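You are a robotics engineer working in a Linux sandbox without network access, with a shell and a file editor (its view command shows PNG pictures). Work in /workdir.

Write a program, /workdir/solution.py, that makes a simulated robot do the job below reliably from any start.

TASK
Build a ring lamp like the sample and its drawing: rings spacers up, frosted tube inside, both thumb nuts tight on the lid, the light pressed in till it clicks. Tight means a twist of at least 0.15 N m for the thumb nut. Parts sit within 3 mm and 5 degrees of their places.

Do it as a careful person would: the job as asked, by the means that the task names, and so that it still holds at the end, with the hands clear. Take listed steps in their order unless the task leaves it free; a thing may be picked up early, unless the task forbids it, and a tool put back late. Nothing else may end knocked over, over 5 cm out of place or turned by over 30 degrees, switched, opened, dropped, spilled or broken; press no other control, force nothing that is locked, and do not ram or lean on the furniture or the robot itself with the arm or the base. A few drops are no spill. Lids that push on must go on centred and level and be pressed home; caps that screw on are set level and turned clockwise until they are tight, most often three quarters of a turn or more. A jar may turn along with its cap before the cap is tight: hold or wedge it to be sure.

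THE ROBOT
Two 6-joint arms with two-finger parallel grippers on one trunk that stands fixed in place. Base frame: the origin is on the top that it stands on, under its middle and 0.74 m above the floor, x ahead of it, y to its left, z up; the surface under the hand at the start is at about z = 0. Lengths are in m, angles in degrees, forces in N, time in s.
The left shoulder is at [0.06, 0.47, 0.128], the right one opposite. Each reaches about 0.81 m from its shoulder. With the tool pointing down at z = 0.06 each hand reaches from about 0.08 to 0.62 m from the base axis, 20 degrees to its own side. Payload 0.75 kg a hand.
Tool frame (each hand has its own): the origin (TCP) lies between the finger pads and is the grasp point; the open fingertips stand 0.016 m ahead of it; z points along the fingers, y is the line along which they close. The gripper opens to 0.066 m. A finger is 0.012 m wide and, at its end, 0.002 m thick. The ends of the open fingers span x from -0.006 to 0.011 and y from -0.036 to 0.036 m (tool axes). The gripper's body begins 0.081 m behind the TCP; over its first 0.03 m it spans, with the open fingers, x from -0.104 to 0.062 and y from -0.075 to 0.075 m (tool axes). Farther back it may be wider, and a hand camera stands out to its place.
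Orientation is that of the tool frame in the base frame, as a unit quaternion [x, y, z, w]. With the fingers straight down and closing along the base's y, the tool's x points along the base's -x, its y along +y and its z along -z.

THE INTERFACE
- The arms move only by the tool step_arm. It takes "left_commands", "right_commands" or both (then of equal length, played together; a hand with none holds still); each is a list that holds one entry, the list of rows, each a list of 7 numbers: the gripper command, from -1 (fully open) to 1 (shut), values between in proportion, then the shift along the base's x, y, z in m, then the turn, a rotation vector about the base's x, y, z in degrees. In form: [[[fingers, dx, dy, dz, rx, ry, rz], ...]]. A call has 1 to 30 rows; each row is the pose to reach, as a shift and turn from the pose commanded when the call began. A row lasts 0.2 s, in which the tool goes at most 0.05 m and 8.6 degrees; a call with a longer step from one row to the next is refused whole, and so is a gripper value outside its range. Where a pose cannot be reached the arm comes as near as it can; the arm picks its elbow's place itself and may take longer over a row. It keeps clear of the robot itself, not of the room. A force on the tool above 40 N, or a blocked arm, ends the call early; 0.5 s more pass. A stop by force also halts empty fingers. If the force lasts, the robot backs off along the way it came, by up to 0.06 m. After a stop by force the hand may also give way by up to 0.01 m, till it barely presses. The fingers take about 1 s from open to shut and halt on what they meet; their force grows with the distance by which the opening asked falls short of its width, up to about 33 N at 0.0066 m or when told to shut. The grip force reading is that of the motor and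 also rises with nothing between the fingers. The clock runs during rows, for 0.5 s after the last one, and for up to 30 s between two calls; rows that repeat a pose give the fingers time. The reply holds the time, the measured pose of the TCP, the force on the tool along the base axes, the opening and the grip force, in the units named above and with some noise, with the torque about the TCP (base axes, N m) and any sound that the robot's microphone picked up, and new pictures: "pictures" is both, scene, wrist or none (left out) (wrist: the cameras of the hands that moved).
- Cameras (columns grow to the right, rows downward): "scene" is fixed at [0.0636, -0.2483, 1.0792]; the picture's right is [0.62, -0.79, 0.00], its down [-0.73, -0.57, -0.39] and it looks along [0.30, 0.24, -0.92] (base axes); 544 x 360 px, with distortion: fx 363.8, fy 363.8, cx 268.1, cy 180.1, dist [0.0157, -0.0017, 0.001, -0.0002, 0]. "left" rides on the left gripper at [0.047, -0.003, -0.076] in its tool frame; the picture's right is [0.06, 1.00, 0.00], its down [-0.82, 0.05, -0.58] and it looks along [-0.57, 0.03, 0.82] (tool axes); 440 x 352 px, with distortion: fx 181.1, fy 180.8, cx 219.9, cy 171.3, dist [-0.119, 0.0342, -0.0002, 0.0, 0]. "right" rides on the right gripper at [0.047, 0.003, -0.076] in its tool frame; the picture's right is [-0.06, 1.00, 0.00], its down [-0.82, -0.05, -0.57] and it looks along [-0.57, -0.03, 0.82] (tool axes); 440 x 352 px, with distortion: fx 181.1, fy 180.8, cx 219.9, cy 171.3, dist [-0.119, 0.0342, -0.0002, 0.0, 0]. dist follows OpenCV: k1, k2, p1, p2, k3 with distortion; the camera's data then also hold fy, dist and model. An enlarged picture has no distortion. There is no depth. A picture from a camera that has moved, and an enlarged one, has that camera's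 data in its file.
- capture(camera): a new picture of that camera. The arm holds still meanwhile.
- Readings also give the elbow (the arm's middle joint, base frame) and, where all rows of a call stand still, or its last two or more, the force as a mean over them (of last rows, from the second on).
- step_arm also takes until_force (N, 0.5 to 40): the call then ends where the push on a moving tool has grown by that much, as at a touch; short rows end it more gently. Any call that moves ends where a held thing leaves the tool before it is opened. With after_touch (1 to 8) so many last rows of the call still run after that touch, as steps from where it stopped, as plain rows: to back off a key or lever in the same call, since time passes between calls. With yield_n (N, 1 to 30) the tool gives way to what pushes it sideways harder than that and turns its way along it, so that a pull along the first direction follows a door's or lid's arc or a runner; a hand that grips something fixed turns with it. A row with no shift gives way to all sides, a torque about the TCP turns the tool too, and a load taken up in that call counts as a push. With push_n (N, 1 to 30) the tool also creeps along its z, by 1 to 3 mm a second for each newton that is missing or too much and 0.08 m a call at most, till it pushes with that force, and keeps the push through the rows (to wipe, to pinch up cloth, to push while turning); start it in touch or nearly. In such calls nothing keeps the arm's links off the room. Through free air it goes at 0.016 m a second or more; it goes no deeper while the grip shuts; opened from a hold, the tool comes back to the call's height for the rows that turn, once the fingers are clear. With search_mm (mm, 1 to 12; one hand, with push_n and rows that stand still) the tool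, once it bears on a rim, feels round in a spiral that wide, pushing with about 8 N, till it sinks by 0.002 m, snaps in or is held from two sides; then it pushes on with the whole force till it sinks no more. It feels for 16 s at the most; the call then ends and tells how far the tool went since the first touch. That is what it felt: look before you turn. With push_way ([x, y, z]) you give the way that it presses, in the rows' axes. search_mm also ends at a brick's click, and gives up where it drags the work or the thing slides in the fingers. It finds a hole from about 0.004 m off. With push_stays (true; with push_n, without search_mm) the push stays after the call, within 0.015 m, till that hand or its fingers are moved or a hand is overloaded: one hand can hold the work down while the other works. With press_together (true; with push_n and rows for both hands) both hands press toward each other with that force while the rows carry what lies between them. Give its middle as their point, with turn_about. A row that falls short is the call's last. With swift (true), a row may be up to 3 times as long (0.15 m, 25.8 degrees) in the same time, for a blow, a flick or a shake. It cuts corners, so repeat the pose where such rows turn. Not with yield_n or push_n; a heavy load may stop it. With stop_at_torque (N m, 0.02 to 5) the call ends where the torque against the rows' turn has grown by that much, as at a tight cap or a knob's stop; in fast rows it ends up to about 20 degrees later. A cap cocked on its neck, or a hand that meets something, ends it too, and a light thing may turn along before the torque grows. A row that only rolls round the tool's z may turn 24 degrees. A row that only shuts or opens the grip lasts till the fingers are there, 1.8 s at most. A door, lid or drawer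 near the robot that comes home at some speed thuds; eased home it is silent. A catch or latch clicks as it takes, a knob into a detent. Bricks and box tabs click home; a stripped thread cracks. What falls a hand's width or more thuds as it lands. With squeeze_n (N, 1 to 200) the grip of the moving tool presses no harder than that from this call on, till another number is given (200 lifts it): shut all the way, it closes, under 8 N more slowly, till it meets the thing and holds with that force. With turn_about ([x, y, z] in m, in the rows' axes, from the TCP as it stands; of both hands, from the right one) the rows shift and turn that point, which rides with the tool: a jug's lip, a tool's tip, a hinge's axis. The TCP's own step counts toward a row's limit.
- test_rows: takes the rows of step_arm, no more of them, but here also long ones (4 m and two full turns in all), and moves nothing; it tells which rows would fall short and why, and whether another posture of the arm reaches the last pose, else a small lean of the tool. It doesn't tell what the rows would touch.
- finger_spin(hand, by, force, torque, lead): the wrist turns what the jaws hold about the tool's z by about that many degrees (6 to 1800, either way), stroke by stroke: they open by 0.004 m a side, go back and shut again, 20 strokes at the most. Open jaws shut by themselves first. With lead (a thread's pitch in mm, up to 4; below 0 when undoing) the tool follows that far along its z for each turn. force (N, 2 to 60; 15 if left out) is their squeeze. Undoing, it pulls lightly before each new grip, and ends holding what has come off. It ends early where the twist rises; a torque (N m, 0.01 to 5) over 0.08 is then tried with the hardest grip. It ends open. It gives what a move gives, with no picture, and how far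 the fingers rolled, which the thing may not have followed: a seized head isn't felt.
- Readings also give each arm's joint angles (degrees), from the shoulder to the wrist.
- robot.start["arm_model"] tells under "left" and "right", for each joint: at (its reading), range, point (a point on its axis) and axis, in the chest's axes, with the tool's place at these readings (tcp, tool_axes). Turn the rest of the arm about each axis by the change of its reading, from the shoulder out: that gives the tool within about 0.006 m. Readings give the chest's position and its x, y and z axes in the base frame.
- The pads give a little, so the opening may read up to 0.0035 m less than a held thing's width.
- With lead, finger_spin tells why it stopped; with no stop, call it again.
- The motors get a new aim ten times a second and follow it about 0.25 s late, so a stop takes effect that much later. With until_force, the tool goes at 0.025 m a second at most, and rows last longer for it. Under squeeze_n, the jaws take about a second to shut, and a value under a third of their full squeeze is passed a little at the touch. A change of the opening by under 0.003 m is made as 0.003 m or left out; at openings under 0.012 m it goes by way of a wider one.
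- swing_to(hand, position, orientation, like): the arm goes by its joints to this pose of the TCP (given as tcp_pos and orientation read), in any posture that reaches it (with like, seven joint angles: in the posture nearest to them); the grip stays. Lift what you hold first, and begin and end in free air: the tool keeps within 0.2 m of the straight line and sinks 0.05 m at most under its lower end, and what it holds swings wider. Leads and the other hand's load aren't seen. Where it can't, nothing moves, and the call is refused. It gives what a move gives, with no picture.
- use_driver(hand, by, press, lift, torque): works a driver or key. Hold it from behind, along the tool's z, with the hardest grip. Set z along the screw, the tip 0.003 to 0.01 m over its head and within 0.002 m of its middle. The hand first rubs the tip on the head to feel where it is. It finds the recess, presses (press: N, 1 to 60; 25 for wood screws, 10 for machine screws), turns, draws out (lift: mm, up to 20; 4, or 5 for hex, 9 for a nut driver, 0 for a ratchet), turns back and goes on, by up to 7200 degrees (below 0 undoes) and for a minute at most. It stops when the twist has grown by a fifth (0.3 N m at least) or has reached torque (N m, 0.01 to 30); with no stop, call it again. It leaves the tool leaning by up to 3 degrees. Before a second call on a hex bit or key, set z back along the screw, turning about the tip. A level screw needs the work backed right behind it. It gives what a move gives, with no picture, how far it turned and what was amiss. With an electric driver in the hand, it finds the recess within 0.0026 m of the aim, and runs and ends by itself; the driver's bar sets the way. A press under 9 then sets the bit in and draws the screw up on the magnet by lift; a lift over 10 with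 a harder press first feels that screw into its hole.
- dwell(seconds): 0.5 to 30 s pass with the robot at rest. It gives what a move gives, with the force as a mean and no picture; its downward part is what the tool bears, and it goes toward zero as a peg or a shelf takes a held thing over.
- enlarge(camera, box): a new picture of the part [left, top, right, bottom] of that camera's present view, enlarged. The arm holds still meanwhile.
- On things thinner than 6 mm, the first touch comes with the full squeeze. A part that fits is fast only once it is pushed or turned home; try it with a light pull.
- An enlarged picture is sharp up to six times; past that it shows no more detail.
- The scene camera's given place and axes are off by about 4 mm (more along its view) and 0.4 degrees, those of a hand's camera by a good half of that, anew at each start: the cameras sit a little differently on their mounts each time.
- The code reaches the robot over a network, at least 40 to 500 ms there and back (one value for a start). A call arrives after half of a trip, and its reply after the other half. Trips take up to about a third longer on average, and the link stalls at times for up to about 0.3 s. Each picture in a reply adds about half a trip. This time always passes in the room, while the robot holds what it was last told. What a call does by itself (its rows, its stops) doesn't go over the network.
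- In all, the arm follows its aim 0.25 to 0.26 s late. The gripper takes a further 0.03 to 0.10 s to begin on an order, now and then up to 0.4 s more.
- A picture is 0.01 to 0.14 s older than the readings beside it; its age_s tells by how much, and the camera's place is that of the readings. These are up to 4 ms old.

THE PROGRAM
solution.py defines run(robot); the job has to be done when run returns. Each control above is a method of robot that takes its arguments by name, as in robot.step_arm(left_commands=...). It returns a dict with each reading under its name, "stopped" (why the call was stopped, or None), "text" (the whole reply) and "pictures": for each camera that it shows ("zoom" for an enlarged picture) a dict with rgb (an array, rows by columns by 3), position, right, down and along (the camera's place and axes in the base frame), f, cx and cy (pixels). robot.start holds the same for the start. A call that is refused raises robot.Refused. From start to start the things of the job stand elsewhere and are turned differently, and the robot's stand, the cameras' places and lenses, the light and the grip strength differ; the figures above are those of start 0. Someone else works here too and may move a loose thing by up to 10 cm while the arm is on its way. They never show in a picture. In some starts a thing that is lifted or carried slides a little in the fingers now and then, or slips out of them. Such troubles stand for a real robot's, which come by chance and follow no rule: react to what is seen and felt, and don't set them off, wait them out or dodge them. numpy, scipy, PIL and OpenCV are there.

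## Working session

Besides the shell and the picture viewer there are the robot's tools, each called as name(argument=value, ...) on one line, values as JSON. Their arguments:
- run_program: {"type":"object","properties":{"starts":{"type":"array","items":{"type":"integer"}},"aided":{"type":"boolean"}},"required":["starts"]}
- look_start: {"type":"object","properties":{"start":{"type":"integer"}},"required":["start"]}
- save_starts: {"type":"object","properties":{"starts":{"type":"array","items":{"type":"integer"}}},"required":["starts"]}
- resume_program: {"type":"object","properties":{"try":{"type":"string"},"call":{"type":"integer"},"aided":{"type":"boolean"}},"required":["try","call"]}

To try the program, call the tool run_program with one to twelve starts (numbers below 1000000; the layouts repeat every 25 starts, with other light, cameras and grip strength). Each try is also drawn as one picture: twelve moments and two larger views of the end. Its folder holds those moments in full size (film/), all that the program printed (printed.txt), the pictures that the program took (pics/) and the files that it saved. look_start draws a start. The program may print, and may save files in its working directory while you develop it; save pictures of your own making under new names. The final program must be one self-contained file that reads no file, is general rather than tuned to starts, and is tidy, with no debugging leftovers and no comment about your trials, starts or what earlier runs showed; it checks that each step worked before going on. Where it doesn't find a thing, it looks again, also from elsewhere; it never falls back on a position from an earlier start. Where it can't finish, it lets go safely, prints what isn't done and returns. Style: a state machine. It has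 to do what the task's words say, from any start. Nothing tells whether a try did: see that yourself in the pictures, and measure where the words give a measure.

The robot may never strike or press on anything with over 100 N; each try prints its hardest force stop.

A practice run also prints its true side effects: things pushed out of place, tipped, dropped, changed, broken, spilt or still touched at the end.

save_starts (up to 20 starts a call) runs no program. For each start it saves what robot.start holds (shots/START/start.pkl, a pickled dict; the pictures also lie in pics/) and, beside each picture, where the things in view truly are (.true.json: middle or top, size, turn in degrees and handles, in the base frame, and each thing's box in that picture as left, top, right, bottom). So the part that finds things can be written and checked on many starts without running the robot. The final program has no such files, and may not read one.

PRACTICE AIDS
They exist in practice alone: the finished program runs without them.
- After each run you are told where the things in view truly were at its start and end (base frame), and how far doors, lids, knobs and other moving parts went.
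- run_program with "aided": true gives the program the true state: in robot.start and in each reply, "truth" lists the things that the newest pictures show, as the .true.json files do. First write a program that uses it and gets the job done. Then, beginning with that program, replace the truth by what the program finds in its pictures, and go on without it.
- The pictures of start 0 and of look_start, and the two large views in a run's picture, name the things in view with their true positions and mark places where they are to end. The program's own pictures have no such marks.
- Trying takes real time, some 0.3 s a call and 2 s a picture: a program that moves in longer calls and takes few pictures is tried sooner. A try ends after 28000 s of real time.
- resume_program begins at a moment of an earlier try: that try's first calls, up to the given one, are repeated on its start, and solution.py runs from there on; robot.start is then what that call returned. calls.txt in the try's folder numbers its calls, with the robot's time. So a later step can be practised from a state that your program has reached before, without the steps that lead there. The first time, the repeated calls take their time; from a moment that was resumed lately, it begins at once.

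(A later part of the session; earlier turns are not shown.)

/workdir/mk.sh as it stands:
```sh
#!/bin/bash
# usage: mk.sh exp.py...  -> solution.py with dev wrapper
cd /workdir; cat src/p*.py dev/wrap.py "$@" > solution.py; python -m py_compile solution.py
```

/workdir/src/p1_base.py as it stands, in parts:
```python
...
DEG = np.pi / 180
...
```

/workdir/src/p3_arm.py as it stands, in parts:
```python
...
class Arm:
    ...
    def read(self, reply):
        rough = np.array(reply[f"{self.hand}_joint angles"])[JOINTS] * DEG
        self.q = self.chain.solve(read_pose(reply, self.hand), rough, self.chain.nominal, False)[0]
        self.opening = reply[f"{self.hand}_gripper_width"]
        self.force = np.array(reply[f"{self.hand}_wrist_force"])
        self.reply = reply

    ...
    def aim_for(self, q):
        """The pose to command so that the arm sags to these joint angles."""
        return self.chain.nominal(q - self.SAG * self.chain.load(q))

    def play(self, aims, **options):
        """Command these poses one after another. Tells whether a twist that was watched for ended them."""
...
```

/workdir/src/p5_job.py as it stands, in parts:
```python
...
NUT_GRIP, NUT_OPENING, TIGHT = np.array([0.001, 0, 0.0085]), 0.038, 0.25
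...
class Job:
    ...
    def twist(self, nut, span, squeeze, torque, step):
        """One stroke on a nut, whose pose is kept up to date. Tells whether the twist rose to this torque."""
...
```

```bash
cd /workdir; cat src/p5_job.py; cat dev/x2.py dev/r.py dev/wrap.py
```

```text
# -------------------------------------------------------------------- the job

# Where the hands look from: x, y to the arm's own side, z, and yaw, roll and pitch in degrees.
STATIONS = [(0.26, 0.33, 0.22, 60, -25, -25), (0.26, 0.15, 0.22, 60, 25, -25), (0.26, 0.02, 0.25, 60, -15, 15),
            (0.32, 0.05, 0.23, 0, 0, 0), (0.20, 0.19, 0.22, 15, -25, 25), (0.28, 0.25, 0.20, -60, 25, -25),
            (0.36, 0.11, 0.25, -120, 25, -25), (0.25, 0.04, 0.25, -150, -25, -25), (0.28, 0.24, 0.20, -165, 25, -25),
            (0.38, 0.33, 0.19, -135, -15, 25), (0.30, 0.45, 0.22, -30, 10, 20), (0.38, 0.42, 0.22, 0, 0, 0)]
PARKING = (0.27, 0.40, 0.25)
SPOTS = [(0.19, 0.0), (0.19, 0.06), (0.19, -0.06), (0.32, 0.22), (0.32, -0.22), (0.2, 0.2), (0.2, -0.2), (0.36, 0.38), (0.36, -0.38)]
LEAST_SHARE = {"nut": 0.45}
MOST_SETBACKS = 3
NUT_GRIP, NUT_OPENING, TIGHT = np.array([0.001, 0, 0.0085]), 0.038, 0.25
STOP = 13  # dev


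class Job:
    """The state machine. Each state is a method that returns the next one."""

    def __init__(self, robot):
        self.robot = robot
        self.arms = [Arm(robot, hand) for hand in HANDS]
        self.loose = []
        self.lamp = None
        self.done = 0
        self.plan = None
        self.held = None
        self.setbacks = 0

    def run(self, state=None):
        state = state or self.survey
        while state:
            enter(self, state)  # dev
            try:
                state = state()
            except (Setback, self.robot.Refused) as setback:
                print(f"Setback: {setback}")
                note("SETBACK", setback)  # dev
                self.setbacks += 1
                state = self.recover if self.setbacks <= MOST_SETBACKS else None

    # What is known of the bench.

    @property
    def step(self):
        return STEPS[self.done]

    @property
    def built(self):
        return [Part("base", self.lamp)] + [Part(s.kind, self.lamp @ s.pose) for s in STEPS[:self.done]]

    @property
    def lamp_points(self):
        return np.concatenate([points_of(part) for part in self.built])

    @property
    def top_plate(self):
        """The lamp's uppermost plate, in the lamp's axes."""
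        return ([Part("base", Pose())] + [s for s in STEPS[:self.done] if s.kind in PLATE_RADIUS])[-1]

    def obstacles(self, but=None):
        return np.concatenate([FIXTURES] + [points_of(part) for part in self.built + self.loose if part is not but])

    def recognise(self, views, kinds, area=AREA):
        """The loose things that the pictures show, best first."""
        found = []
        for score, kind, pose in detect(views, kinds, area, 0.68):
            near = [view for view in views if unit(view.pose.p - pose.p)[2] > 0.55]
            if kind == "base":
                pose = fit_pose(near, circle(BASE_RADIUS, 72), pose, FLAT).pose
                pose = pose @ level(0, 0, 0, rod_yaw(near, pose)) if near else pose
            elif kind in PLATE_RADIUS:
                pose = fit_pose(near, plate_outline(kind), pose, FLAT).pose
                pose = pose @ level(0, 0, 0, hole_yaw(near, pose)[0])
            fit = fit_part(near, kind, pose, FLAT_TURNING if kind == "base" or kind in PLATE_RADIUS else FLAT)
            note("seen", kind, round(score, 2), pp(fit.pose), round(fit.share, 2), fit.count)  # dev
            if fit.share > LEAST_SHARE.get(kind, 0.5):
                found.append(Part(kind, fit.pose))
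        return found

    def park(self, arm):
        arm.ask_opening(FULL_OPENING)
        if apart(arm.tool.p, arm.station(*PARKING).p) > 0.02:
            arm.travel(arm.station(*PARKING), speed=0.2)
            arm.swing(arm.joints(arm.station(*PARKING)))

    def tour(self):
        """Look over the bench with one hand after the other."""
        sightings = []
        for arm in self.arms:
            for station in STATIONS:
                view = arm.look_from(arm.station(*station))
                sightings.append(Sighting(arm.chain, view.q, view, {}))
            self.park(arm)
        return sightings

    def fit_lamp(self, views, spread):
        for view, part in itertools.product(views, self.built):
            if part.kind in ("nut", "light"):
                view.hide(points_of(part))
        fit = fit_pose(views, lambda camera: stack_outline(camera, self.top_plate), self.lamp, spread)
        note("lamp", self.lamp.twist_to(fit.pose) * U, round(fit.share, 2), fit.count)  # dev
        for i, v in enumerate(views): overlay(f"lamp{self.done}_{i}", v, [(lambda camera: stack_outline(camera, self.top_plate), fit.pose)])  # dev
        return fit

    # The states.

    def survey(self):
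        """Learn the arms' errors and find the parts."""
        for arm in self.arms:
            arm.swing(arm.joints(arm.station(*PARKING)))
        sightings = self.tour()
        share = calibrate([arm.chain for arm in self.arms], sightings)
        note("calibration", share, *[arm.chain.errors[:6] / DEG for arm in self.arms])  # dev
        found = self.recognise([s.view for s in sightings], PATTERNS)
        self.lamp = next(part.pose for part in found if part.kind == "base")
        if self.lamp.R[1, 0] < 0:
            self.lamp = self.lamp @ level(0, 0, 0, np.pi)
        self.loose = [part for part in found if part.kind != "base"]
        return self.choose

    def recover(self):
        """Draw the hands back, return what they hold to the bench, and find the loose parts anew."""
        for arm in self.arms:
            holding = self.held and arm is self.plan.arm and arm.opening > 0.008
            height = self.plan.target.way[-1].p[2] if holding else SAFE_HEIGHT
            if arm.tool.p[2] < height:
                arm.slide((height + 0.01 - arm.tool.p[2]) * UP, step=0.008)
            arm.swing(arm.goal)
            if holding:
                self.set_down(self.plan.source)
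            self.park(arm)
        self.held = None
        views = [s.view for s in self.tour()]
        for view in views:
            view.hide(self.lamp_points)
        self.loose = self.recognise(views, {step.kind for step in STEPS[self.done:]})
        return self.choose

    def set_down(self, route):
        """Stand the held part on the bench and draw the hand away."""
        arm, target = self.plan.arm, route.pose @ self.held.inverse()
        arm.travel(*route.way[::-1], target.shifted(HOVER * UP), target.shifted(0.015 * UP))
        arm.settle(target.shifted(0.015 * UP), 0.003, 2)
        arm.slide((target.p[2] - 0.002 - arm.tool.p[2]) * UP)
        arm.set_fingers(self.plan.grasp.opening)
        self.held = None
        arm.slide(HOVER * UP)
        arm.move(*route.way)

    def best_plan(self, parts, destination, skip=None):
        """The cheapest way to take one of these parts to where destination(arm, grasp) leads, or None."""
        plans = []
        for part, arm in itertools.product(parts, self.arms):
            obstacles = self.obstacles(but=skip or part)
            for grasp in grasps_for(part.kind):
                if any(plan.cost < grasp.cost for plan in plans):
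                    break
                source = route_from_bench(arm, part.kind, turns_of(part.kind, part.pose), grasp, obstacles)
                target = destination(arm, grasp) if source.way else source
                plans += [Plan(arm, part, grasp, source, target)] if target.way else []
        return min(plans, key=lambda plan: plan.cost, default=None)

    def choose(self):
        """Choose the next part, the arm and the grasp. A part that lies badly is first moved to a better spot."""
        if self.done == len(STEPS):
            return self.finish
        kind, lamp, bench = self.step.kind, self.lamp_points, self.obstacles()
        parts = [part for part in self.loose if part.kind == kind]
        if not parts:
            raise Setback(f"no {kind} is to be seen")

        def to_lamp(arm, grasp):
            return route_to_lamp(arm, self.step, self.lamp, grasp, lamp)

        self.plan = self.best_plan(parts, to_lamp)
        for x, y in SPOTS:
            spot = Part(kind, level(x, y, HEIGHT[kind]))
            free = np.hypot(*(bench - spot.pose.p).T[:2]).min() > RADIUS[kind] + 0.03
            if not self.plan and free and self.best_plan([spot], to_lamp):
                self.plan = self.best_plan(parts, lambda arm, grasp: route_from_bench(
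                    arm, kind, turns_of(kind, spot.pose), grasp, bench))
        if not self.plan:
            raise Setback(f"the {kind} lies where no hand can take it")
        note("plan", self.plan.arm.hand, kind, pp(self.plan.grasp.tool), self.plan.target.pose.p, np.array([self.plan.grasp.cost, self.plan.source.cost, self.plan.target.cost]))  # dev
        for arm in self.arms:
            if arm is not self.plan.arm:
                self.park(arm)
        return self.inspect

    def look_at_lamp(self, arm):
        """Two pictures of the lamp's top from different sides."""
        top = (self.lamp @ self.top_plate.pose).p
        bearing = np.arctan2(*(arm.chain.shoulder - top)[1::-1])
        arm.ask_opening(FULL_OPENING)
        views = []
        for side in (-1, 1):
            poses = [viewpoint(arm, top, bearing + side * arm.side * swing * DEG, tip * DEG, distance)
                     for swing in (40, 25, 10) for tip in (30, 40, 50) for distance in (0.17, 0.2, 0.23, 0.27, 0.3)]
            views.append(arm.look_from(next(
                pose for pose in poses if pose.p[2] > SAFE_HEIGHT + 0.005 and strain(arm, [pose]) < np.inf)))
        return views

    def inspect(self):
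        """Measure where the lamp stands now."""
        views = self.look_at_lamp(self.plan.arm)
        last = self.built[-1]
        self.lamp = self.fit_lamp(views, FLAT_TURNING).pose
        last = self.built[-1]
        f = fit_pose(views, *([circle(TUBE_BORE, 48, hole=True), last.pose, FREE, "blue"] if last.kind == "tube" else [plate_outline(last.kind), last.pose, FREE] if last.kind in PLATE_RADIUS else [outline_of(last.kind)[0], last.pose, FREE, outline_of(last.kind)[1]])); note("top", last.kind, last.pose.twist_to(f.pose) * U, round(f.share, 2), f.count)  # dev
        if last.kind == "tube" and (f.share < 0.4 or abs(f.pose.p[2] - last.pose.p[2]) > 0.002): return None  # dev
        return self.pick

    def pick(self):
        """Look at the part from close by, take it and lift it."""
        arm, part, grasp, source = self.plan.arm, self.plan.part, self.plan.grasp, self.plan.source
        arm.ask_opening(grasp.opening)
        view = arm.look_from(*source.way[::-1], (source.pose @ grasp.tool).shifted(HOVER * UP))
        turning = 0.1 if part.kind in PLATE_RADIUS else 1e-6
        fit = fit_part([view], part.kind, source.pose, [0.02, 0.02, 0.002, 0.01, 0.01, turning])
        note("before", source.pose.twist_to(fit.pose) * U, round(fit.share, 2), fit.count)  # dev
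        overlay(f"look{self.done}", view, [(outline_of(part.kind)[0], fit.pose)])  # dev
        if fit.share < LEAST_SHARE.get(part.kind, 0.5):
            arm.move(*source.way)
            raise Setback(f"the {part.kind} is not where it was")
        target = fit.pose @ grasp.tool
        arm.move(target.shifted(0.02 * UP))
        arm.settle(target.shifted(0.02 * UP), 0.002, 3)
        arm.slide((target.p[2] + 0.003 - arm.tool.p[2]) * UP)
        arm.settle(target, 0.0015, 3)
        note("at grasp", target.twist_to(arm.tool) * U)  # dev
        arm.set_fingers(0, squeeze_n=25 if part.kind == "tube" else 200)
        note("opening", arm.opening, grasp.width, target.twist_to(arm.tool) * U)  # dev
        if abs(arm.opening - grasp.width) > 0.005:
            arm.set_fingers(grasp.opening)
            arm.move(target.shifted(HOVER * UP), *source.way)
            raise Setback(f"the fingers did not close on the {part.kind}")
        self.held = arm.tool.inverse() @ fit.pose
        self.held.p[1] = grasp.tool.inverse().p[1]
        self.loose.remove(part)
        arm.slide(0.02 * UP)
        arm.move(*source.way)
        return self.bring if self.plan.target.pose.p[2] > ROD_TOP else self.shift

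    def measure(self, view):
        """See how the part lies in the fingers, and leave it out of the picture."""
        kind = self.plan.part.kind
        fit = fit_held(view, kind, view.tool @ self.held)
        note("in hand", (view.tool @ self.held).twist_to(fit.pose) * U, round(fit.share, 2), fit.count)  # dev
        overlay(f"held{self.done}", view, [(outline_of(kind)[0], fit.pose)] + [(circle(TUBE_BORE, 24, -TUBE_LENGTH * UP), fit.pose)] * (kind == "tube"))  # dev
        if fit.share < 0.4:
            raise Setback(f"the {kind} is not seen in the fingers")
        self.held = view.tool.inverse() @ fit.pose
        view.hide(fit.pose.place(drum_points(RADIUS[kind] + 0.002, HEIGHT[kind])))
        return view

    def shift(self):
        """Set the part down on its better spot."""
        arm, route = self.plan.arm, self.plan.target
        self.measure(arm.look_from(route.way[-1]))
        self.set_down(route)
        self.loose.append(Part(self.plan.part.kind, route.pose))
        return self.choose

    def bring(self):
        """Carry the part over its place and measure it in the hand, with the lamp where that shows beside it."""
        arm, kind, over = self.plan.arm, self.step.kind, self.plan.target.way[-1]
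        if kind in PLATE_RADIUS:
            self.measure(arm.look_from(over))
            return self.thread
        if kind == "tube":
            back = 0.11 * unit((arm.chain.shoulder - over.p) * (1, 1, 0))
        else:
            back = -1.5 * RADIUS[kind] * unit(over.R[:, 0] * (1, 1, 0))
        view = self.measure(arm.look_from(over.shifted(back)))
        fit = self.fit_lamp([view], FLAT)
        if fit.share > 0.5 and fit.count > 30:
            self.lamp = fit.pose
        arm.move(over)
        return {"tube": self.sink, "nut": self.set_on, "light": self.set_on}[kind]

    def mouth(self):
        """Where the present part meets the lamp, turned as planned."""
        return min(turns_of(self.step.kind, self.lamp @ mouth_of(self.step)),
                   key=lambda pose: np.linalg.norm(pose.twist_to(self.plan.target.pose)))

    def stroke(self, mouth, end, lift=0.0, **options):
        """Lower the held part to this height over its mouth, after lifting it if asked. Returns how it then lies."""
        arm = self.plan.arm
        target = mouth @ self.held.inverse()
        start = arm.chain.actual(arm.goal).p[2] - target.p[2] + lift
        aims = [arm.aim.shifted(lift * UP)] * 2 if lift else []
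        for height in np.linspace(start, end, int(abs(start - end) / 0.003) + 2)[0 if lift else 1:]:
            arm.goal = arm.chain.solve(target.shifted(height * UP), arm.goal, bounded=False)[0]
            aims.append(arm.aim_for(arm.goal).nudged(self.bias))
        arm.play(aims + aims[-1:], **options)
        miss = mouth.twist_to(arm.tool @ self.held)
        note("stroke", round(end * 1e3, 1), round(lift * 1e3), miss * U, self.bias * U, arm.force)  # dev
        return miss

    def take_aim(self, mouth):
        """Learn in free air by how much the arm misses when it comes down."""
        self.bias = np.zeros(6)
        for gain, lift in ((0.9, 0), (0.6, 0.014)):
            self.bias -= gain * (self.stroke(mouth, 0.009, lift) - (0, 0, 0.009, 0, 0, 0))

    def enter(self, mouth, depth):
        """Feel the held part into its mouth by light strokes, till it sinks by half this depth."""
        arm = self.plan.arm
        self.take_aim(mouth)
        for tried in range(20):
            if tried % 3 == 2:
                arm.slide(0.02 * UP, rest=2, pictures="wrist")
                self.measure(arm.view())
            miss = self.stroke(mouth.nudged(search_offset(tried)), -depth, 0.02 * (tried > 0 and tried % 3 != 2))
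            if miss[2] < -depth / 2:
                return miss
            self.bias -= 0.6 * miss * (1, 1, 0, 1, 1, 1)
            self.bias[2] -= max(miss[2] - 0.0005, 0)
        raise Setback(f"the {self.step.kind} does not go in")

    def floor(self, mouth):
        """How far below its mouth the hand can follow the held part."""
        hand, lamp = Shape.of_hand(self.plan.grasp.width + 0.012), self.lamp_points
        floor = self.step.pose.p[2] - mouth_of(self.step).p[2]
        while floor < 0 and hand.clearance([mouth.shifted(floor * UP) @ self.held.inverse()], lamp) < 0.003:
            floor += 0.001
        return floor

    def let_go(self):
        arm = self.plan.arm
        arm.set_fingers(self.plan.grasp.width + 0.012)
        self.held = None
        arm.slide((SAFE_HEIGHT - arm.tool.p[2]) * UP, step=0.015)

    def thread(self):
        """Thread a ring or the lid onto the rods, and lower it as far as the hand can follow."""
        arm, mouth = self.plan.arm, self.mouth()
        self.enter(mouth, 0.007)
        self.stroke(mouth, self.floor(mouth), pictures="wrist")
        self.measure(arm.view())
        miss = mouth.twist_to(arm.tool @ self.held)
        if np.hypot(*miss[:2]) > 0.004 or np.hypot(*miss[3:5]) > 5 * DEG:
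            raise Setback(f"the {self.step.kind} is not on both rods")
        self.let_go()
        self.done += 1
        return self.choose if self.done < STOP else self.finish

    def sink(self):
        """Lower the tube through the rings, keeping it on the lamp's axis."""
        arm, mouth = self.plan.arm, self.mouth()
        floor = self.floor(mouth)
        miss, aim = self.enter(mouth, 0.008), -0.008
        while True:
            self.bias -= 0.6 * miss * (1, 1, 0, 1, 1, 1)
            aim = max(min(aim - 0.01, miss[2] - 0.012), floor - 0.006)
            miss = self.stroke(mouth, aim)
            if miss[2] < floor + 0.004 or miss[2] > aim + 0.018 or aim < floor - 0.005:
                break
        if miss[2] > -0.06:
            raise Setback("the tube catches on a ring")
        self.let_go()
        self.done += 1
        return self.choose if self.done < STOP else self.finish

    def set_on(self):
        """Set a nut on the tip of its rod, or the light into the lid."""
        self.enter(self.mouth(), 0.005)
        self.let_go()
        return self.screw if self.step.kind == "nut" else self.press

    def twist(self, nut, span, squeeze, torque, step):
        """One stroke on a nut, whose pose is kept up to date. Tells whether the twist rose to this torque."""
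        arm, lid = self.plan.arm, self.lamp.p[2] + LID_TOP
        arm.roll(-span / 2, pictures="wrist")
        fit = fit_part([arm.view()], "nut", nut.pose, [0.01, 0.01, 0.0015, 1e-6, 1e-6, 1e-6])
        note("nut", (self.lamp @ self.step.pose).twist_to(fit.pose)[:3] * 1e3, round(fit.share, 2), tr(self))  # dev
        overlay(f"nut{self.done}", arm.view(), [(nut_outline, fit.pose)])  # dev
        if fit.share < LEAST_SHARE["nut"]:
            raise Setback("the nut is not seen on its rod")
        nut.pose = fit.pose
        arm.settle(Pose((*nut.pose.p[:2], lid + 0.011) - arm.tool.R @ NUT_GRIP, arm.tool.R), 0.001, 4)
        note("   centred", (arm.tool.place(NUT_GRIP) - (*nut.pose.p[:2], lid + 0.011)) * 1e3, arm.q / DEG)  # dev
        arm.ask_opening(0)
        arm.play([arm.aim_for(arm.q)] * 5, squeeze_n=squeeze)
        gripped = abs(arm.opening - 2 * NUT_RADIUS) < 0.004
        risen = gripped and arm.roll(span / 2, step, 0.001, stop_at_torque=torque)
        note("   twist", torque, risen, round(arm.q[5] / DEG), arm.opening, (arm.tool.place(NUT_GRIP) - (*nut.pose.p[:2], lid + 0.011)) * 1e3)  # dev
        arm.set_fingers(NUT_OPENING, 4)
        nut.pose = level(*arm.tool.place(NUT_GRIP)[:2], nut.pose.p[2])
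        return risen

    def screw(self):
        """Run the nut down its rod with a light grip, and tighten it with the hardest."""
        arm, seat = self.plan.arm, self.lamp @ self.step.pose
        nut = Part("nut", seat.shifted(0.004 * UP))
        pose = upright_over(arm, seat.p - 0.005 * UP, NUT_GRIP)
        note("lean", pose.tilt / DEG)  # dev
        arm.ask_opening(NUT_OPENING)
        arm.move(pose.shifted(0.03 * UP))
        arm.settle(pose.shifted(0.03 * UP), 0.002, 3)
        arm.slide((pose.p[2] + 0.003 - arm.tool.p[2]) * UP)
        seated = any(self.twist(nut, 280 * DEG, 15, 0.06, 8 * DEG) for _ in range(12))
        tight = seated and any(self.twist(nut, 40 * DEG, 200, TIGHT, 3 * DEG) for _ in range(4))
        arm.roll(0, pictures="wrist"); note(tr(self))  # dev
        arm.slide((SAFE_HEIGHT - arm.tool.p[2]) * UP, step=0.015)
        arm.swing(arm.goal)
        if not tight:
            raise Setback("the nut does not come tight")
        self.lamp = self.lamp.shifted((nut.pose.p - seat.p) * (1, 1, 0))
        self.done += 1
        return self.choose

    def press(self):
        """Press the light home with two fingertips beside its spot."""
        arm, seat = self.plan.arm, self.lamp @ self.step.pose
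        pose = upright_over(arm, seat.p + 0.02 * UP, np.array([PAD_MIDDLE, 0, FINGERTIP]))
        arm.ask_opening(0.02)
        arm.move(pose.shifted(0.01 * UP))
        arm.settle(pose, 0.001)
        arm.look(); note(tr(self, "lamp light"))  # dev
        arm.play([arm.aim] * 25, push_n=28, push_way=[0, 0, -1], pictures="wrist")
        note((arm.tool.place((PAD_MIDDLE, 0, FINGERTIP)) - seat.p) * 1e3, arm.force, tr(self, "lamp light"), arm.reply["text"].split("chest axes")[1][50:])  # dev
        arm.goal = arm.q
        arm.slide(0.04 * UP, step=0.01)
        arm.swing(arm.joints(raised(pose, SAFE_HEIGHT + 0.01)))
        self.done += 1
        return self.choose

    def finish(self):
        for arm in self.arms:
            self.park(arm)


def search_offset(count):
    """A small shift and turn, wider the more tries have failed."""
    size = np.clip((count - 2) / 10, 0, 1)
    return size * np.r_[0.0012 * heading(2.4 * count), 0, 0, 1.0 * DEG * np.sin(1.7 * count)]


def stack_outline(camera, plate):
    """The lamp's uppermost plate, and the rods that stand out of it."""
    if plate.kind == "base":
        return base_outline(camera)
    face = plate_outline(plate.kind)
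    face[0] += plate.pose.p
    if plate is STEPS[0]:
        face = face[:, ((camera - face[0]) * face[1]).sum(1) > 0.015]
    return joined(face, rod_outline(camera, plate.pose.p[2], bore_of(plate.kind), PLATE_RADIUS[plate.kind]))


def _mod():
    import sys,types; m=types.ModuleType('<run_path>'); m.__dict__.update(globals()); sys.modules['<run_path>']=m
U=np.repeat([1e3,1/DEG],3)
def note(*a): print('   ',*a,file=open('notes.txt','a'))
def pp(p): return f'{p.p*1e3} {turn_vector(p.R)/DEG}'
def overlay(name,view,items,k=2):
    im=cv2.resize(np.clip(view.rgb,0,255).astype(np.uint8)[...,::-1],None,fx=k,fy=k,interpolation=cv2.INTER_CUBIC).copy()
    im[cv2.resize(view.clear,None,fx=k,fy=k)<0.5,0]=110
    for o,p in items:
        o=o(p.inverse().place(view.pose.p)) if callable(o) else o
        for u in view.project(p.place(o[0])): cv2.circle(im,tuple(np.clip((u+0.5)*k*16-8,-1e6,1e6).astype(int).tolist()),12,(0,0,255),-1,cv2.LINE_AA,4)
    cv2.imwrite(f'o{CUR[0].n:04d}_{name}.jpg',im,[cv2.IMWRITE_JPEG_QUALITY,85])
CUR=[None]
def enter(job,state):
    r=job.robot; print(f'[{r.n}] t={r.last["time"]:.0f} step {job.done} {state.__name__}',file=open('notes.txt','a'))
    if state.__name__ in('choose','bring','finish','screw','press'):
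        _mod(); rep=[a.reply for a in job.arms]
        job.robot=None
        for a in job.arms: a.robot=None; a.reply=None
        pickle.dump((job,state.__name__,r.n),open(f'ck_{r.n:04d}.pkl','wb'))
        job.robot=r
        for a,x in zip(job.arms,rep): a.robot=r; a.reply=x
def tr(job,name='thumb nut'):
    r=job.robot.last
    return [(t['centre'],t['yaw'],t['tilt']) for t in r.get('truth',[]) if t['name'] in (name,'lamp base') and t['centre'][2]>0.05]
RESUME=None
def run(robot):
    import traceback
    r=Logged(robot); CUR[0]=r
    try:
        if RESUME:
            _mod(); job,name,r.n=pickle.load(open(f'/workdir/runs/{RESUME[0]}/ck_{RESUME[1]:04d}.pkl','rb')); job.robot=r
            for a in job.arms: a.robot=r; a.read(robot.start)
            job.run(getattr(job,RESUME[2] if len(RESUME)>2 else name))
        else: Job(r).run()
    except Exception: print(traceback.format_exc()[-1500:])
    finally: r.save(); print('cpu',round(_time.process_time()))
RESUME=('027_start5',398,'again')
def again(self):
    self.let_go(); return self.screw
Job.again=again
# ------------------------------------------------------------------ dev wrapper
import pickle, os, time as _time
np.set_printoptions(linewidth=200, suppress=True, precision=2)
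class Logged:
    def __init__(s, robot, start=None):
        s._r=robot; s.start=start or robot.start; s.Refused=robot.Refused; s.log=[('start',{},s.start)]; s.n=0; s.last=robot.start
    def __getattr__(s,name):
        if name.startswith('_'): raise AttributeError(name)
        f=getattr(s._r,name)
        def g(**kw):
            s.n+=1; r=f(**kw); s.log.append((name,kw,r))
            if 'time' in r: s.last=r
            if r.get('stopped'): print(f'  [{s.n}] STOPPED',name,r['stopped'])
            return r
        return g
    def save(s): pickle.dump(s.log,open('log.pkl','wb'))
def Rx(d): return turn([d*DEG,0,0])
def Ry(d): return turn([0,d*DEG,0])
def Rz(d): return turn([0,0,d*DEG])
```

```bash
cd /workdir; ls runs | tail -8; cat runs/033_start5/notes.txt | cut -c1-260; cat runs/033_start5/printed.txt | tail -20; ls runs/033_start5; tail -40 runs/033_start5/calls.txt | cut -c1-200
```

```text
026_start5
027_start5
028_start5
029_start5
030_start5
031_start5
032_start5
033_start5
[398] t=1392 step 10 again
[400] t=1396 step 10 screw
    lean 0.0
    nut [0.49 0.36 4.21] 0.75 [([0.345, 0.033, 0.078], -87.0, 0), ([0.343, 0.069, 0.16], -124.0, 0)]
       centred [-0.62 -0.33 -0.78] [ 54.99  27.2   63.19  -1.37  89.53 139.76]
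       twist 0.06 False -140 0.0216 [-1.29  0.96 -0.99]
    nut [0.05 1.07 4.12] 0.69 [([0.346, 0.035, 0.078], -85.0, 0), ([0.343, 0.071, 0.16], -39.0, 0)]
       centred [-0.97  0.43 -0.78] [ 54.97  26.71  63.99  -1.38  89.1  139.75]
       twist 0.06 False -140 0.0215 [-0.35  0.96 -1.67]
    nut [-0.04  2.41  3.18] 0.72 [([0.346, 0.036, 0.078], -84.0, 0), ([0.342, 0.071, 0.159], 51.0, 0)]
       centred [-0.52 -0.62 -0.69] [ 55.03  26.44  64.42  -1.65  88.63 139.75]
       twist 0.06 False -140 0.0216 [ 0.4  -0.52 -1.06]
    nut [-0.1   2.93  1.76] 0.67 [([0.346, 0.036, 0.078], -84.0, 0), ([0.342, 0.071, 0.158], 141.0, 0)]
       centred [-0.43 -1.1  -0.87] [ 55.    26.13  64.96  -1.58  88.05 139.72]
       twist 0.06 False -140 0.0216 [ 0.17 -0.99 -1.34]
    nut [0.08 2.39 1.97] 0.65 [([0.346, 0.036, 0.078], -84.0, 0), ([0.342, 0.071, 0.157], -129.0, 0)]
       centred [-0.2  -0.8   2.86] [ 54.94  25.92  64.59  -1.51  88.27 139.82]
       twist 0.06 False -140 0.0216 [ 0.7  -0.67  1.57]
    nut [-0.16  2.18  1.15] 0.65 [([0.346, 0.036, 0.078], -84.0, 0), ([0.342, 0.071, 0.157], -40.0, 0)]
       centred [-0.75  0.09  0.26] [ 54.97  25.69  65.46  -1.51  87.63 139.78]
       twist 0.06 False -140 0.0216 [ 0.48  0.   -1.62]
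    nut [-0.12  2.01  0.95] 0.69 [([0.346, 0.036, 0.078], -84.0, 0), ([0.342, 0.072, 0.156], 50.0, 0)]
       centred [-0.13 -0.06 -0.54] [ 55.    25.57  65.82  -1.67  87.07 139.82]
       twist 0.06 False -140 0.0216 [ 0.38 -0.16 -1.41]
    nut [-0.21  2.28  0.06] 0.6 [([0.346, 0.036, 0.078], -84.0, 0), ([0.342, 0.072, 0.155], 140.0, 0)]
       centred [ 0.02 -0.69 -1.73] [ 55.05  25.27  66.54  -1.73  86.19 139.73]
    stop stopped in row 18 (left hand): the held thing left the tool; the commanded pose is now the measured one
    SETBACK the left arm stopped: stopped in row 18 (left hand): the held thing left the tool; the commanded pose is now the measured one
  [470] STOPPED step_arm stopped in row 18 (left hand): the held thing left the tool; the commanded pose is now the measured one
Setback: the left arm stopped: stopped in row 18 (left hand): the held thing left the tool; the commanded pose is now the measured one
cpu 1
calls.txt
ck_0400.pkl
film
film.png
log.pkl
notes.txt
o0404_nut10.jpg
o0413_nut10.jpg
o0423_nut10.jpg
o0429_nut10.jpg
o0439_nut10.jpg
o0449_nut10.jpg
o0455_nut10.jpg
o0463_nut10.jpg
pics
printed.txt
solution.py
431 1490.8 s step_arm
432 1492.1 s step_arm
433 1493.4 s step_arm
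434 1495.4 s step_arm
435 1502.1 s step_arm
436 1506.6 s step_arm
437 1508.5 s step_arm
438 1513.3 s step_arm
439 1517.8 s step_arm
440 1519.3 s step_arm
441 1520.7 s step_arm
442 1522.0 s step_arm
443 1523.3 s step_arm
444 1525.2 s step_arm
445 1531.2 s step_arm
446 1535.7 s step_arm
447 1537.6 s step_arm
448 1542.3 s step_arm
449 1546.9 s step_arm
450 1549.0 s step_arm
451 1555.2 s step_arm
452 1559.7 s step_arm
453 1561.6 s step_arm
454 1566.3 s step_arm
455 1570.9 s step_arm
456 1572.4 s step_arm
457 1573.8 s step_arm
458 1575.7 s step_arm
459 1581.6 s step_arm
460 1586.1 s step_arm
461 1588.0 s step_arm
462 1592.8 s step_arm
463 1597.3 s step_arm
464 1598.9 s step_arm
465 1600.2 s step_arm
466 1601.5 s step_arm
467 1602.8 s step_arm
468 1604.8 s step_arm
469 1612.7 s step_arm
470 1619.6 s step_arm
```

```bash
cd /workdir; cat runs/030_start5/notes.txt | cut -c1-260; cat runs/032_start5/notes.txt | cut -c1-260
```

```text
[398] t=1590 step 10 screw
    nut [-0.04  2.59 -8.87] 0.66
    centred [-0.64  4.02 -5.35] q6 139.7 [-3.6  4.3 -3.5] -0.03 0.0358 [([0.347, 0.036, 0.078], -83.0, 0), ([0.343, 0.072, 0.155], 141.0, 0)]
    shut [ 0.36  3.93 -5.06] q6 139.7 [ 2.7 -3.2 -0.8] -0.04 0.0226 [([0.347, 0.036, 0.078], -83.0, 0), ([0.343, 0.072, 0.155], 142.0, 0)]
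    stop stopped in row 8 (left hand): the torque grew by the amount asked; the commanded pose is now the measured one
    fwd True [-0.88  2.09 -5.27] q6 -63.5 [ 2.1 -0.8  2.1] -0.2 0.0217 [([0.347, 0.036, 0.078], -83.0, 0), ([0.343, 0.072, 0.155], -52.0, 0)]
    open [-0.36  1.2  -5.96] q6 -63.1 [ 3.1 -5.4  1.9] -0.05 0.0357 [([0.347, 0.036, 0.078], -83.0, 0), ([0.343, 0.072, 0.155], -52.0, 0)]
    nut [ 0.4   2.64 -9.77] 0.74
    centred [ 1.46  2.41 -6.89] q6 19.9 [ 0.8 -2.2 -1.9] 0.09 0.0357 [([0.347, 0.036, 0.078], -83.0, 0), ([0.343, 0.072, 0.155], -52.0, 0)]
    shut [ 1.57  2.01 -6.58] q6 20.1 [ 4.4 -6.3  3.9] -0.02 0.022 [([0.347, 0.036, 0.078], -83.0, 0), ([0.343, 0.072, 0.155], -52.0, 0)]
    t [ 1.57  1.91 -6.57] q6 18.0 [-1.4  0.8  0.2] 0.16 0.022 [([0.347, 0.036, 0.078], -83.0, 0), ([0.343, 0.072, 0.155], -54.0, 0)]
    t [ 1.27  1.8  -6.67] q6 15.2 [ 1.  -1.5  0.7] 0.21 0.0219 [([0.347, 0.036, 0.078], -83.0, 0), ([0.343, 0.072, 0.155], -57.0, 0)]
    t [ 1.27  1.8  -6.66] q6 11.9 [ 0.2 -1.8  1.2] 0.15 0.0219 [([0.347, 0.036, 0.078], -83.0, 0), ([0.343, 0.072, 0.155], -60.0, 0)]
    t [ 1.26  1.7  -6.76] q6 9.0 [-0.7 -1.8  0.7] 0.19 0.0219 [([0.347, 0.036, 0.078], -83.0, 0), ([0.343, 0.072, 0.155], -63.0, 0)]
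    t [ 1.16  1.69 -6.76] q6 5.9 [ 0.3 -1.   0. ] 0.22 0.0219 [([0.347, 0.036, 0.078], -83.0, 0), ([0.343, 0.072, 0.155], -66.0, 0)]
    t [ 1.16  1.69 -6.76] q6 3.2 [ 1.3 -1.2  0.8] 0.2 0.0219 [([0.347, 0.036, 0.078], -83.0, 0), ([0.343, 0.072, 0.155], -69.0, 0)]
    t [ 1.06  1.59 -6.76] q6 0.0 [ 0.3 -1.5  0.6] 0.19 0.022 [([0.347, 0.036, 0.078], -83.0, 0), ([0.343, 0.072, 0.155], -72.0, 0)]
    t [ 1.05  1.58 -6.75] q6 -3.1 [-0.7 -0.8  0.1] 0.2 0.022 [([0.347, 0.036, 0.078], -83.0, 0), ([0.343, 0.072, 0.155], -75.0, 0)]
    t [ 0.95  1.48 -6.75] q6 -6.0 [ 0.1 -1.2 -0.5] 0.21 0.022 [([0.347, 0.036, 0.078], -83.0, 0), ([0.343, 0.072, 0.155], -78.0, 0)]
    t [ 0.95  1.48 -6.75] q6 -9.0 [ 0.2 -2.3  1.1] 0.21 0.0221 [([0.347, 0.036, 0.078], -83.0, 0), ([0.343, 0.072, 0.155], -79.0, 0)]
    end [ 1.14  1.58 -6.76] q6 -9.2 [ 1.  -0.9 -0.4] 0.11 0.0361 [([0.347, 0.036, 0.078], -83.0, 0), ([0.343, 0.072, 0.155], -80.0, 0)]
[398] t=1653 step 10 screw
    nut [ 0.59  2.74 -9.61] 0.75
    centred [ 0.97  2.11 -6.37] q6 29.7 [ 0.5 -0.3 -0.6] -0.09 0.0361 [([0.347, 0.036, 0.078], -83.0, 0), ([0.343, 0.072, 0.155], -80.0, 0)]
    shut [ 0.96  2.81 -6.29] q6 29.8 [ 0.8 -2.4  0. ] 0.04 0.0227 [([0.347, 0.036, 0.078], -83.0, 0), ([0.343, 0.072, 0.155], -80.0, 0)]
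    stop stopped in row 3 (left hand): the torque grew by the amount asked; the commanded pose is now the measured one
    0.12 True [ 0.76  2.91 -6.19] q6 28.4 [-1.2  2.1 -0.2] -0.19 0.0228 [([0.347, 0.036, 0.078], -83.0, 0), ([0.343, 0.072, 0.155], -80.0, 0)]
    nut [ 0.44  2.64 -9.58] 0.7
    centred [ 0.56  2.61 -6.58] q6 29.9 [ 0.5 -0.5 -0.7] -0.08 0.0357 [([0.347, 0.036, 0.078], -83.0, 0), ([0.343, 0.072, 0.155], -80.0, 0)]
    shut [ 0.97  2.91 -6.57] q6 30.1 [ 1.3 -1.   2.2] -0.03 0.0226 [([0.347, 0.036, 0.078], -83.0, 0), ([0.343, 0.072, 0.155], -80.0, 0)]
    stop stopped in row 3 (left hand): the torque grew by the amount asked; the commanded pose is now the measured one
    0.16 True [ 1.06  2.91 -6.59] q6 29.1 [ 1.6 -2.8  1.4] -0.19 0.0227 [([0.347, 0.036, 0.078], -83.0, 0), ([0.343, 0.072, 0.155], -80.0, 0)]
    nut [  0.92   2.53 -10.04] 0.68
    centred [ 1.17  1.82 -5.07] q6 30.0 [-4.8  6.7 -1.5] 0.02 0.0357 [([0.347, 0.036, 0.078], -83.0, 0), ([0.343, 0.072, 0.155], -80.0, 0)]
    shut [ 1.67  2.72 -4.96] q6 30.0 [ 0.5 -0.5  0.1] -0.02 0.0227 [([0.347, 0.036, 0.078], -83.0, 0), ([0.343, 0.072, 0.155], -80.0, 0)]
    stop stopped in row 3 (left hand): the torque grew by the amount asked; the commanded pose is now the measured one
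    0.2 True [ 1.77  2.52 -5.06] q6 28.2 [ 1.6 -1.5  1.1] -0.18 0.0227 [([0.347, 0.036, 0.078], -83.0, 0), ([0.343, 0.072, 0.155], -80.0, 0)]
    nut [  0.96   2.62 -10.06] 0.67
    centred [ 1.68  1.42 -4.84] q6 30.0 [-3.1  3.4  0.1] 0.03 0.0357 [([0.347, 0.036, 0.078], -83.0, 0), ([0.343, 0.072, 0.155], -80.0, 0)]
    shut [ 2.07  2.32 -4.75] q6 30.0 [-3.7  5.3  0.2] 0.01 0.0227 [([0.347, 0.036, 0.078], -83.0, 0), ([0.343, 0.072, 0.155], -80.0, 0)]
    stop stopped in row 11 (left hand): the torque grew by the amount asked; the commanded pose is now the measured one
    0.24 True [ 0.93  2.18 -4.95] q6 -5.9 [-1.5  1.9  0. ] -0.26 0.0212 [([0.347, 0.036, 0.078], -83.0, 0), ([0.343, 0.072, 0.155], -84.0, 0)]
    nut [  1.02   2.78 -10.07] 0.77
    centred [ 2.39  3.61 -7.53] q6 29.9 [ 1.1 -2.4  0.2] 0.06 0.0362 [([0.347, 0.036, 0.078], -83.0, 0), ([0.343, 0.072, 0.155], -84.0, 0)]
    shut [ 2.11  2.3  -7.41] q6 30.1 [ 1.6 -2.8  2.8] -0.1 0.0223 [([0.347, 0.036, 0.078], -83.0, 0), ([0.343, 0.072, 0.155], -84.0, 0)]
    stop stopped in row 3 (left hand): the torque grew by the amount asked; the commanded pose is now the measured one
    0.3 True [ 2.1   2.21 -7.43] q6 27.8 [ 1.1 -1.8  0.5] -0.16 0.0225 [([0.347, 0.036, 0.078], -83.0, 0), ([0.343, 0.072, 0.155], -85.0, 0)]
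    nut [ 0.7   3.04 -9.77] 0.68
    centred [ 1.49  3.85 -6.83] q6 89.8 [-2.3  1.9 -3. ] 0.01 0.0364 [([0.347, 0.036, 0.078], -83.0, 0), ([0.343, 0.072, 0.155], -85.0, 0)]
    0]]
fingers rolled: 26.0
strokes: 1
stopped: the grip shut on nothing 0.0249
    end [ 2.45  3.83 -9.88] q6 88.3 [ 2.6 -3.6  2. ] -0.1 0.0402 [([0.348, 0.037, 0.078], -83.0, 0), ([0.343, 0.073, 0.155], -82.0, 0)]
```

```bash
cd /workdir; python - <<'E'
import re
s=open('src/p5_job.py').read()
s=s.replace('def twist(self, nut, span, squeeze, torque, step):','def twist(self, nut, span, step, torque):')
s=s.replace('arm.play([arm.aim_for(arm.q)] * 5, squeeze_n=squeeze)','arm.play([arm.aim_for(arm.q)] * 5, squeeze_n=200)')
s=s.replace('''        seated = any(self.twist(nut, 280 * DEG, 15, 0.06, 8 * DEG) for _ in range(12))
        tight = seated and any(self.twist(nut, 40 * DEG, 200, TIGHT, 3 * DEG) for _ in range(4))
''','''        tight = any(self.twist(nut, 280 * DEG, 8 * DEG, SEATING_TWIST)
                    and any(self.twist(nut, 40 * DEG, 3 * DEG, torque) for torque in TIGHT_TWISTS) for _ in range(12))
''')
s=s.replace('NUT_GRIP, NUT_OPENING, TIGHT = np.array([0.001, 0, 0.0085]), 0.038, 0.25','NUT_GRIP, NUT_OPENING = np.array([0.001, 0, 0.0085]), 0.038\nSEATING_TWIST, TIGHT_TWISTS = 0.06, (0.24, 0.22, 0.2, 0.18)')
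s=s.replace('"""Run the nut down its rod with a light grip, and tighten it with the hardest."""','"""Run the nut down its rod in long strokes, and tighten it in short ones."""')
s=s.replace('MOST_SETBACKS = 3','MOST_SETBACKS = 6')
open('src/p5_job.py','w').write(s)
E
cat dev/tp.py dev/lib.py; ./mk.sh dev/x2.py dev/r.py; time python dev/tp.py 11 5
```

```text
__name__='x'; exec(open('/workdir/dev/lib.py').read())
import json
KIND={'lamp base':'base','frosted tube':'tube','lamp lid':'lid','thumb nut':'nut','lamp light':'light',**{k+' lamp ring':k for k in RING_RADIUS}}
class R: pass
def job_for(s):
    r=R(); r.start=pickle.load(open(f'shots/{s}/start.pkl','rb')); j=Job(r); j.park=lambda a:None
    for t in json.load(open(f'shots/{s}/pics/000_scene.true.json'))['things']:
        if t['name'] not in KIND: continue
        k=KIND[t['name']]; p=level(*t['centre'][:2],HEIGHT[k],t['yaw']*DEG)
        if k=='base': j.lamp=p@level(0,0,0,np.pi)
        else: j.loose.append(Part(k,p))
    return j
def note(*a): pass
if len(sys.argv)>2:
  first=int(sys.argv[1])
  for s in map(int,sys.argv[2:]):
    j=job_for(s); out=[]; t=time.time()
    for i in range(len(STEPS)):
        j.done=i
        if i<first: j.loose.remove([p for p in j.loose if p.kind==STEPS[i].kind][0]); continue
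        try:
          while 1:
            j.choose(); P=j.plan; g=P.grasp.tool; aside=P.target.pose.p[2]<0.15
            out.append(f"{P.arm.hand[0]}{P.part.kind[:3]}{'>' if aside else ''} {np.arctan2(g.p[1],g.p[0])/DEG*(i<10 and i!=8):.0f}/{np.arcsin(g.R[2,0])/DEG:.0f} {P.source.cost:.1f} {P.target.cost:.1f}"); j.loose.remove(P.part)
            if not aside: break
            j.loose.append(Part(P.part.kind,P.target.pose))
        except Setback: p=[p for p in j.loose if p.kind==STEPS[i].kind][0]; out.append('XXX'+STEPS[i].kind+str((p.pose.p[:2]*1e3).round())); j.loose.remove(p)
    print(s,round(time.time()-t),(j.lamp.p[:2]*1e3).round(),' | '.join(out),flush=True)
import glob,sys,pickle,time
exec(''.join(open(f).read() for f in sorted(glob.glob('/workdir/src/p*.py')))+open('/workdir/dev/wrap.py').read()+open('/workdir/dev/x2.py').read())
def load(run): return pickle.load(open(f'/workdir/runs/{run}/log.pkl','rb'))
def reading(r,h): return Pose(r[h+'_tcp_pos'],Rotation.from_quat(r[h+'_orientation']).as_matrix())
def qof(c,r,h): return c.solve(reading(r,h),np.array(r[h+'_joint angles'])[JOINTS]*DEG,c.nominal,False)[0]
def ck(run,n):
    _mod(); return pickle.load(open(f'/workdir/runs/{run}/ck_{n:04d}.pkl','rb'))[0]
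def overlay(name,view,items,k=2):
    im=cv2.resize(np.clip(view.rgb,0,255).astype(np.uint8)[...,::-1],None,fx=k,fy=k,interpolation=cv2.INTER_CUBIC).copy()
    im[cv2.resize(view.clear,None,fx=k,fy=k)<0.5,0]=110
    for o,p in items:
        o=o(p.inverse().place(view.pose.p)) if callable(o) else o
        for u in view.project(p.place(o[0])): cv2.circle(im,tuple(np.clip((u+0.5)*k*16-8,-1e6,1e6).astype(int).tolist()),12,(0,0,255),-1,cv2.LINE_AA,4)
    cv2.imwrite(f'/workdir/out/{name}.png',im)
5 5 [345.  33.] rnut 0/20 0.3 0.6 | rlig 0/-15 0.5 0.8
real	0m5.531s
user	0m5.584s
sys	0m0.056s
```

resume_program(try="027_start5", call=398, aided=true)

```text
start 5: the program ran to its end; ended at 2172 s after 214 calls; force stops 0; side effects: none; picture: runs/034_start5/film.png
truly, at the start (base frame, m): lamp base middle [0.345, 0.033, 0.078], turned -87.0 degrees; frosted tube middle [0.323, -0.328, 0.055], turned -110.0 degrees; lamp lid middle [0.229, 0.497, 0.005], turned 14.0 degrees; small lamp ring middle [0.179, -0.105, 0.007], turned -37.0 degrees; medium lamp ring middle [0.25, 0.33, 0.007], turned -127.0 degrees; large lamp ring middle [0.424, -0.157, 0.007], turned -79.0 degrees; widest lamp ring middle [0.43, 0.2, 0.007], turned -20.0 degrees; widest lamp ring middle [0.188, -0.295, 0.007], turned -84.0 degrees; large lamp ring middle [0.458, 0.369, 0.007], turned -43.0 degrees; medium lamp ring middle [0.533, -0.331, 0.007], turned -116.0 degrees; small lamp ring middle [0.276, 0.19, 0.007], turned -173.0 degrees; thumb nut middle [0.197, 0.057, 0.008], turned -117.0 degrees; thumb nut middle [0.242, 0.025, 0.008], turned -87.0 degrees; lamp light middle [0.477, -0.044, 0.018], turned -89.0 degrees
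truly, at the end (base frame, m): lamp base middle [0.346, 0.036, 0.078], turned -85.0 degrees; frosted tube middle [0.346, 0.036, 0.081], turned -174.0 degrees; lamp lid middle [0.346, 0.036, 0.142], turned 95.0 degrees; small lamp ring middle [0.346, 0.035, 0.131], turned -86.0 degrees; medium lamp ring middle [0.347, 0.036, 0.047], turned -85.0 degrees; large lamp ring middle [0.346, 0.035, 0.103], turned -85.0 degrees; widest lamp ring middle [0.347, 0.035, 0.075], turned -86.0 degrees; widest lamp ring middle [0.347, 0.036, 0.089], turned 95.0 degrees; large lamp ring middle [0.347, 0.035, 0.061], turned -85.0 degrees; medium lamp ring middle [0.347, 0.035, 0.117], turned -86.0 degrees; small lamp ring middle [0.346, 0.035, 0.033], turned -85.0 degrees; thumb nut middle [0.343, 0.072, 0.155], turned -61.0 degrees; thumb nut middle [0.241, 0.024, 0.008], turned -96.0 degrees; lamp light middle [0.477, -0.044, 0.018], turned -89.0 degrees; large engraved plate middle [0.195, -0.78, 0.064], turned -90.0 degrees; large drilled plate middle [0.327, -0.78, 0.057], turned -90.0 degrees
  [471] STOPPED step_arm stopped in row 8 (left hand): the torque grew by the amount asked; the commanded pose is now the measured one
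  [479] STOPPED step_arm stopped in row 4 (left hand): the torque grew by the amount asked; the commanded pose is now the measured one
Setback: the nut is not seen in the fingers
Setback: no nut is to be seen
Setback: the nut is not where it was
Setback: the nut is not where it was
cpu 31
```

```bash
cd /workdir; grep -v centred runs/034_start5/notes.txt | cut -c1-220; ls runs/034_start5 | grep jpg
```

```text
[398] t=1392 step 10 again
[400] t=1396 step 10 screw
    lean 0.0
    nut [0.41 0.36 4.02] 0.7 [([0.345, 0.033, 0.078], -87.0, 0), ([0.343, 0.069, 0.16], -124.0, 0)]
       twist 0.06 False -140 0.0211 [-0.64  0.41 -0.08]
    nut [0.15 1.32 3.94] 0.68 [([0.345, 0.034, 0.078], -86.0, 0), ([0.343, 0.07, 0.16], -39.0, 0)]
       twist 0.06 False -140 0.0212 [ 0.53 -0.77  0.06]
    nut [0.28 1.21 3.12] 0.69 [([0.345, 0.034, 0.078], -86.0, 0), ([0.343, 0.07, 0.159], 50.0, 0)]
       twist 0.06 False -140 0.0212 [ 0.12 -0.64 -2.31]
    nut [0.13 0.6  3.29] 0.61 [([0.345, 0.034, 0.078], -86.0, 0), ([0.343, 0.07, 0.158], 140.0, 0)]
       twist 0.06 False -139 0.0212 [ 3.41 -0.17 -0.39]
    nut [1.4  1.43 1.64] 0.64 [([0.346, 0.035, 0.078], -86.0, 0), ([0.344, 0.071, 0.157], -129.0, 0)]
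       twist 0.06 False -140 0.0212 [ 0.28 -0.42 -1.38]
    nut [1.1  1.24 1.41] 0.76 [([0.346, 0.035, 0.078], -86.0, 0), ([0.344, 0.071, 0.157], -39.0, 0)]
       twist 0.06 False -140 0.0212 [-0.55  0.76 -1.28]
    nut [0.82 2.23 0.67] 0.72 [([0.346, 0.036, 0.078], -85.0, 0), ([0.343, 0.071, 0.156], 51.0, 0)]
       twist 0.06 False -140 0.0213 [-0.18 -0.15  1.63]
    nut [ 0.69  2.32 -0.39] 0.61 [([0.346, 0.036, 0.078], -85.0, 0), ([0.343, 0.072, 0.155], 140.0, 0)]
    stop stopped in row 8 (left hand): the torque grew by the amount asked; the commanded pose is now the measured one
       twist 0.06 True -66 0.0214 [0.64 0.73 0.17]
    nut [ 1.7   1.77 -1.34] 0.69 [([0.346, 0.036, 0.078], -85.0, 0), ([0.343, 0.072, 0.155], -55.0, 0)]
    stop stopped in row 4 (left hand): the torque grew by the amount asked; the commanded pose is now the measured one
       twist 0.24 True 14 0.0216 [ 0.28 -0.38  2.53]
    [([0.346, 0.036, 0.078], -85.0, 0), ([0.343, 0.072, 0.155], -61.0, 0)]
[483] t=1638 step 11 choose
    plan left nut [0.   4.49 3.51] [ 119.27 -119.27   15.7 ] [0.35 0.   0.17] [1.   1.   0.58]
[483] t=1638 step 11 inspect
    lamp [-0.94  1.47  0.   -0.   -0.    1.99] 0.78 183
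    top nut [0. 0. 0. 0. 0. 0.] 0.0 0
[485] t=1650 step 11 pick
    before [ 1.47  0.38  1.42 -0.04  0.03  0.  ] 0.46 33
    at grasp [ 0.22  0.09  0.65  0.04  0.05 -0.44]
    opening 0.0223 0.0236 [ 0.12  0.58  0.15  0.06  0.16 -0.33]
[495] t=1678 step 11 bring
    in hand [ 1.28 -0.71  4.17  0.    0.   -0.  ] 0.3 14
    SETBACK the nut is not seen in the fingers
[498] t=1692 step 11 recover
    seen nut 0.9 [246.88  23.14  16.  ] [ 0.  0. -0.] 0.45 262
    seen light 0.86 [483.47 -41.46  36.  ] [-0.  0. -0.] 0.9 329
[539] t=1854 step 11 choose
    SETBACK no nut is to be seen
[539] t=1854 step 11 recover
    seen nut 0.92 [246.33  23.67  16.  ] [ 0. -0. -0.] 0.48 280
    seen light 0.86 [483.37 -41.17  36.  ] [-0.  0.  0.] 0.94 317
[569] t=1979 step 11 choose
    plan left nut [0.   4.49 3.51] [ 119.27 -119.27   15.7 ] [0.35 0.   0.17] [1.   0.72 0.59]
[569] t=1979 step 11 inspect
    lamp [-0.01 -0.01  0.   -0.   -0.   -0.26] 0.8 185
    top nut [0. 0. 0. 0. 0. 0.] 0.0 0
[571] t=1999 step 11 pick
    before [ 0.88  0.05  0.52  0.01  0.02 -0.  ] 0.32 23
    SETBACK the nut is not where it was
[574] t=2010 step 11 recover
    seen nut 0.97 [246.69  23.29  16.  ] [ 0. -0. -0.] 0.48 284
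    seen light 0.85 [483.29 -41.43  36.  ] [0. 0. 0.] 0.91 338
[607] t=2140 step 11 choose
    plan left nut [0.   4.49 3.51] [ 119.27 -119.27   15.7 ] [0.35 0.   0.17] [1.   0.9  0.58]
[607] t=2140 step 11 inspect
    lamp [-0.13  0.13  0.   -0.   -0.    0.05] 0.76 179
    top nut [0. 0. 0. 0. 0. 0.] 0.0 0
[609] t=2160 step 11 pick
    before [ 2.04  1.32  1.84 -0.01 -0.02 -0.  ] 0.43 31
    SETBACK the nut is not where it was
o0404_nut10.jpg
o0413_nut10.jpg
o0423_nut10.jpg
o0433_nut10.jpg
o0443_nut10.jpg
o0450_nut10.jpg
o0458_nut10.jpg
o0468_nut10.jpg
o0473_nut10.jpg
o0485_lamp11_0.jpg
o0485_lamp11_1.jpg
o0487_look11.jpg
o0498_held11.jpg
o0571_lamp11_0.jpg
o0571_lamp11_1.jpg
o0573_look11.jpg
o0609_lamp11_0.jpg
o0609_lamp11_1.jpg
o0611_look11.jpg
```

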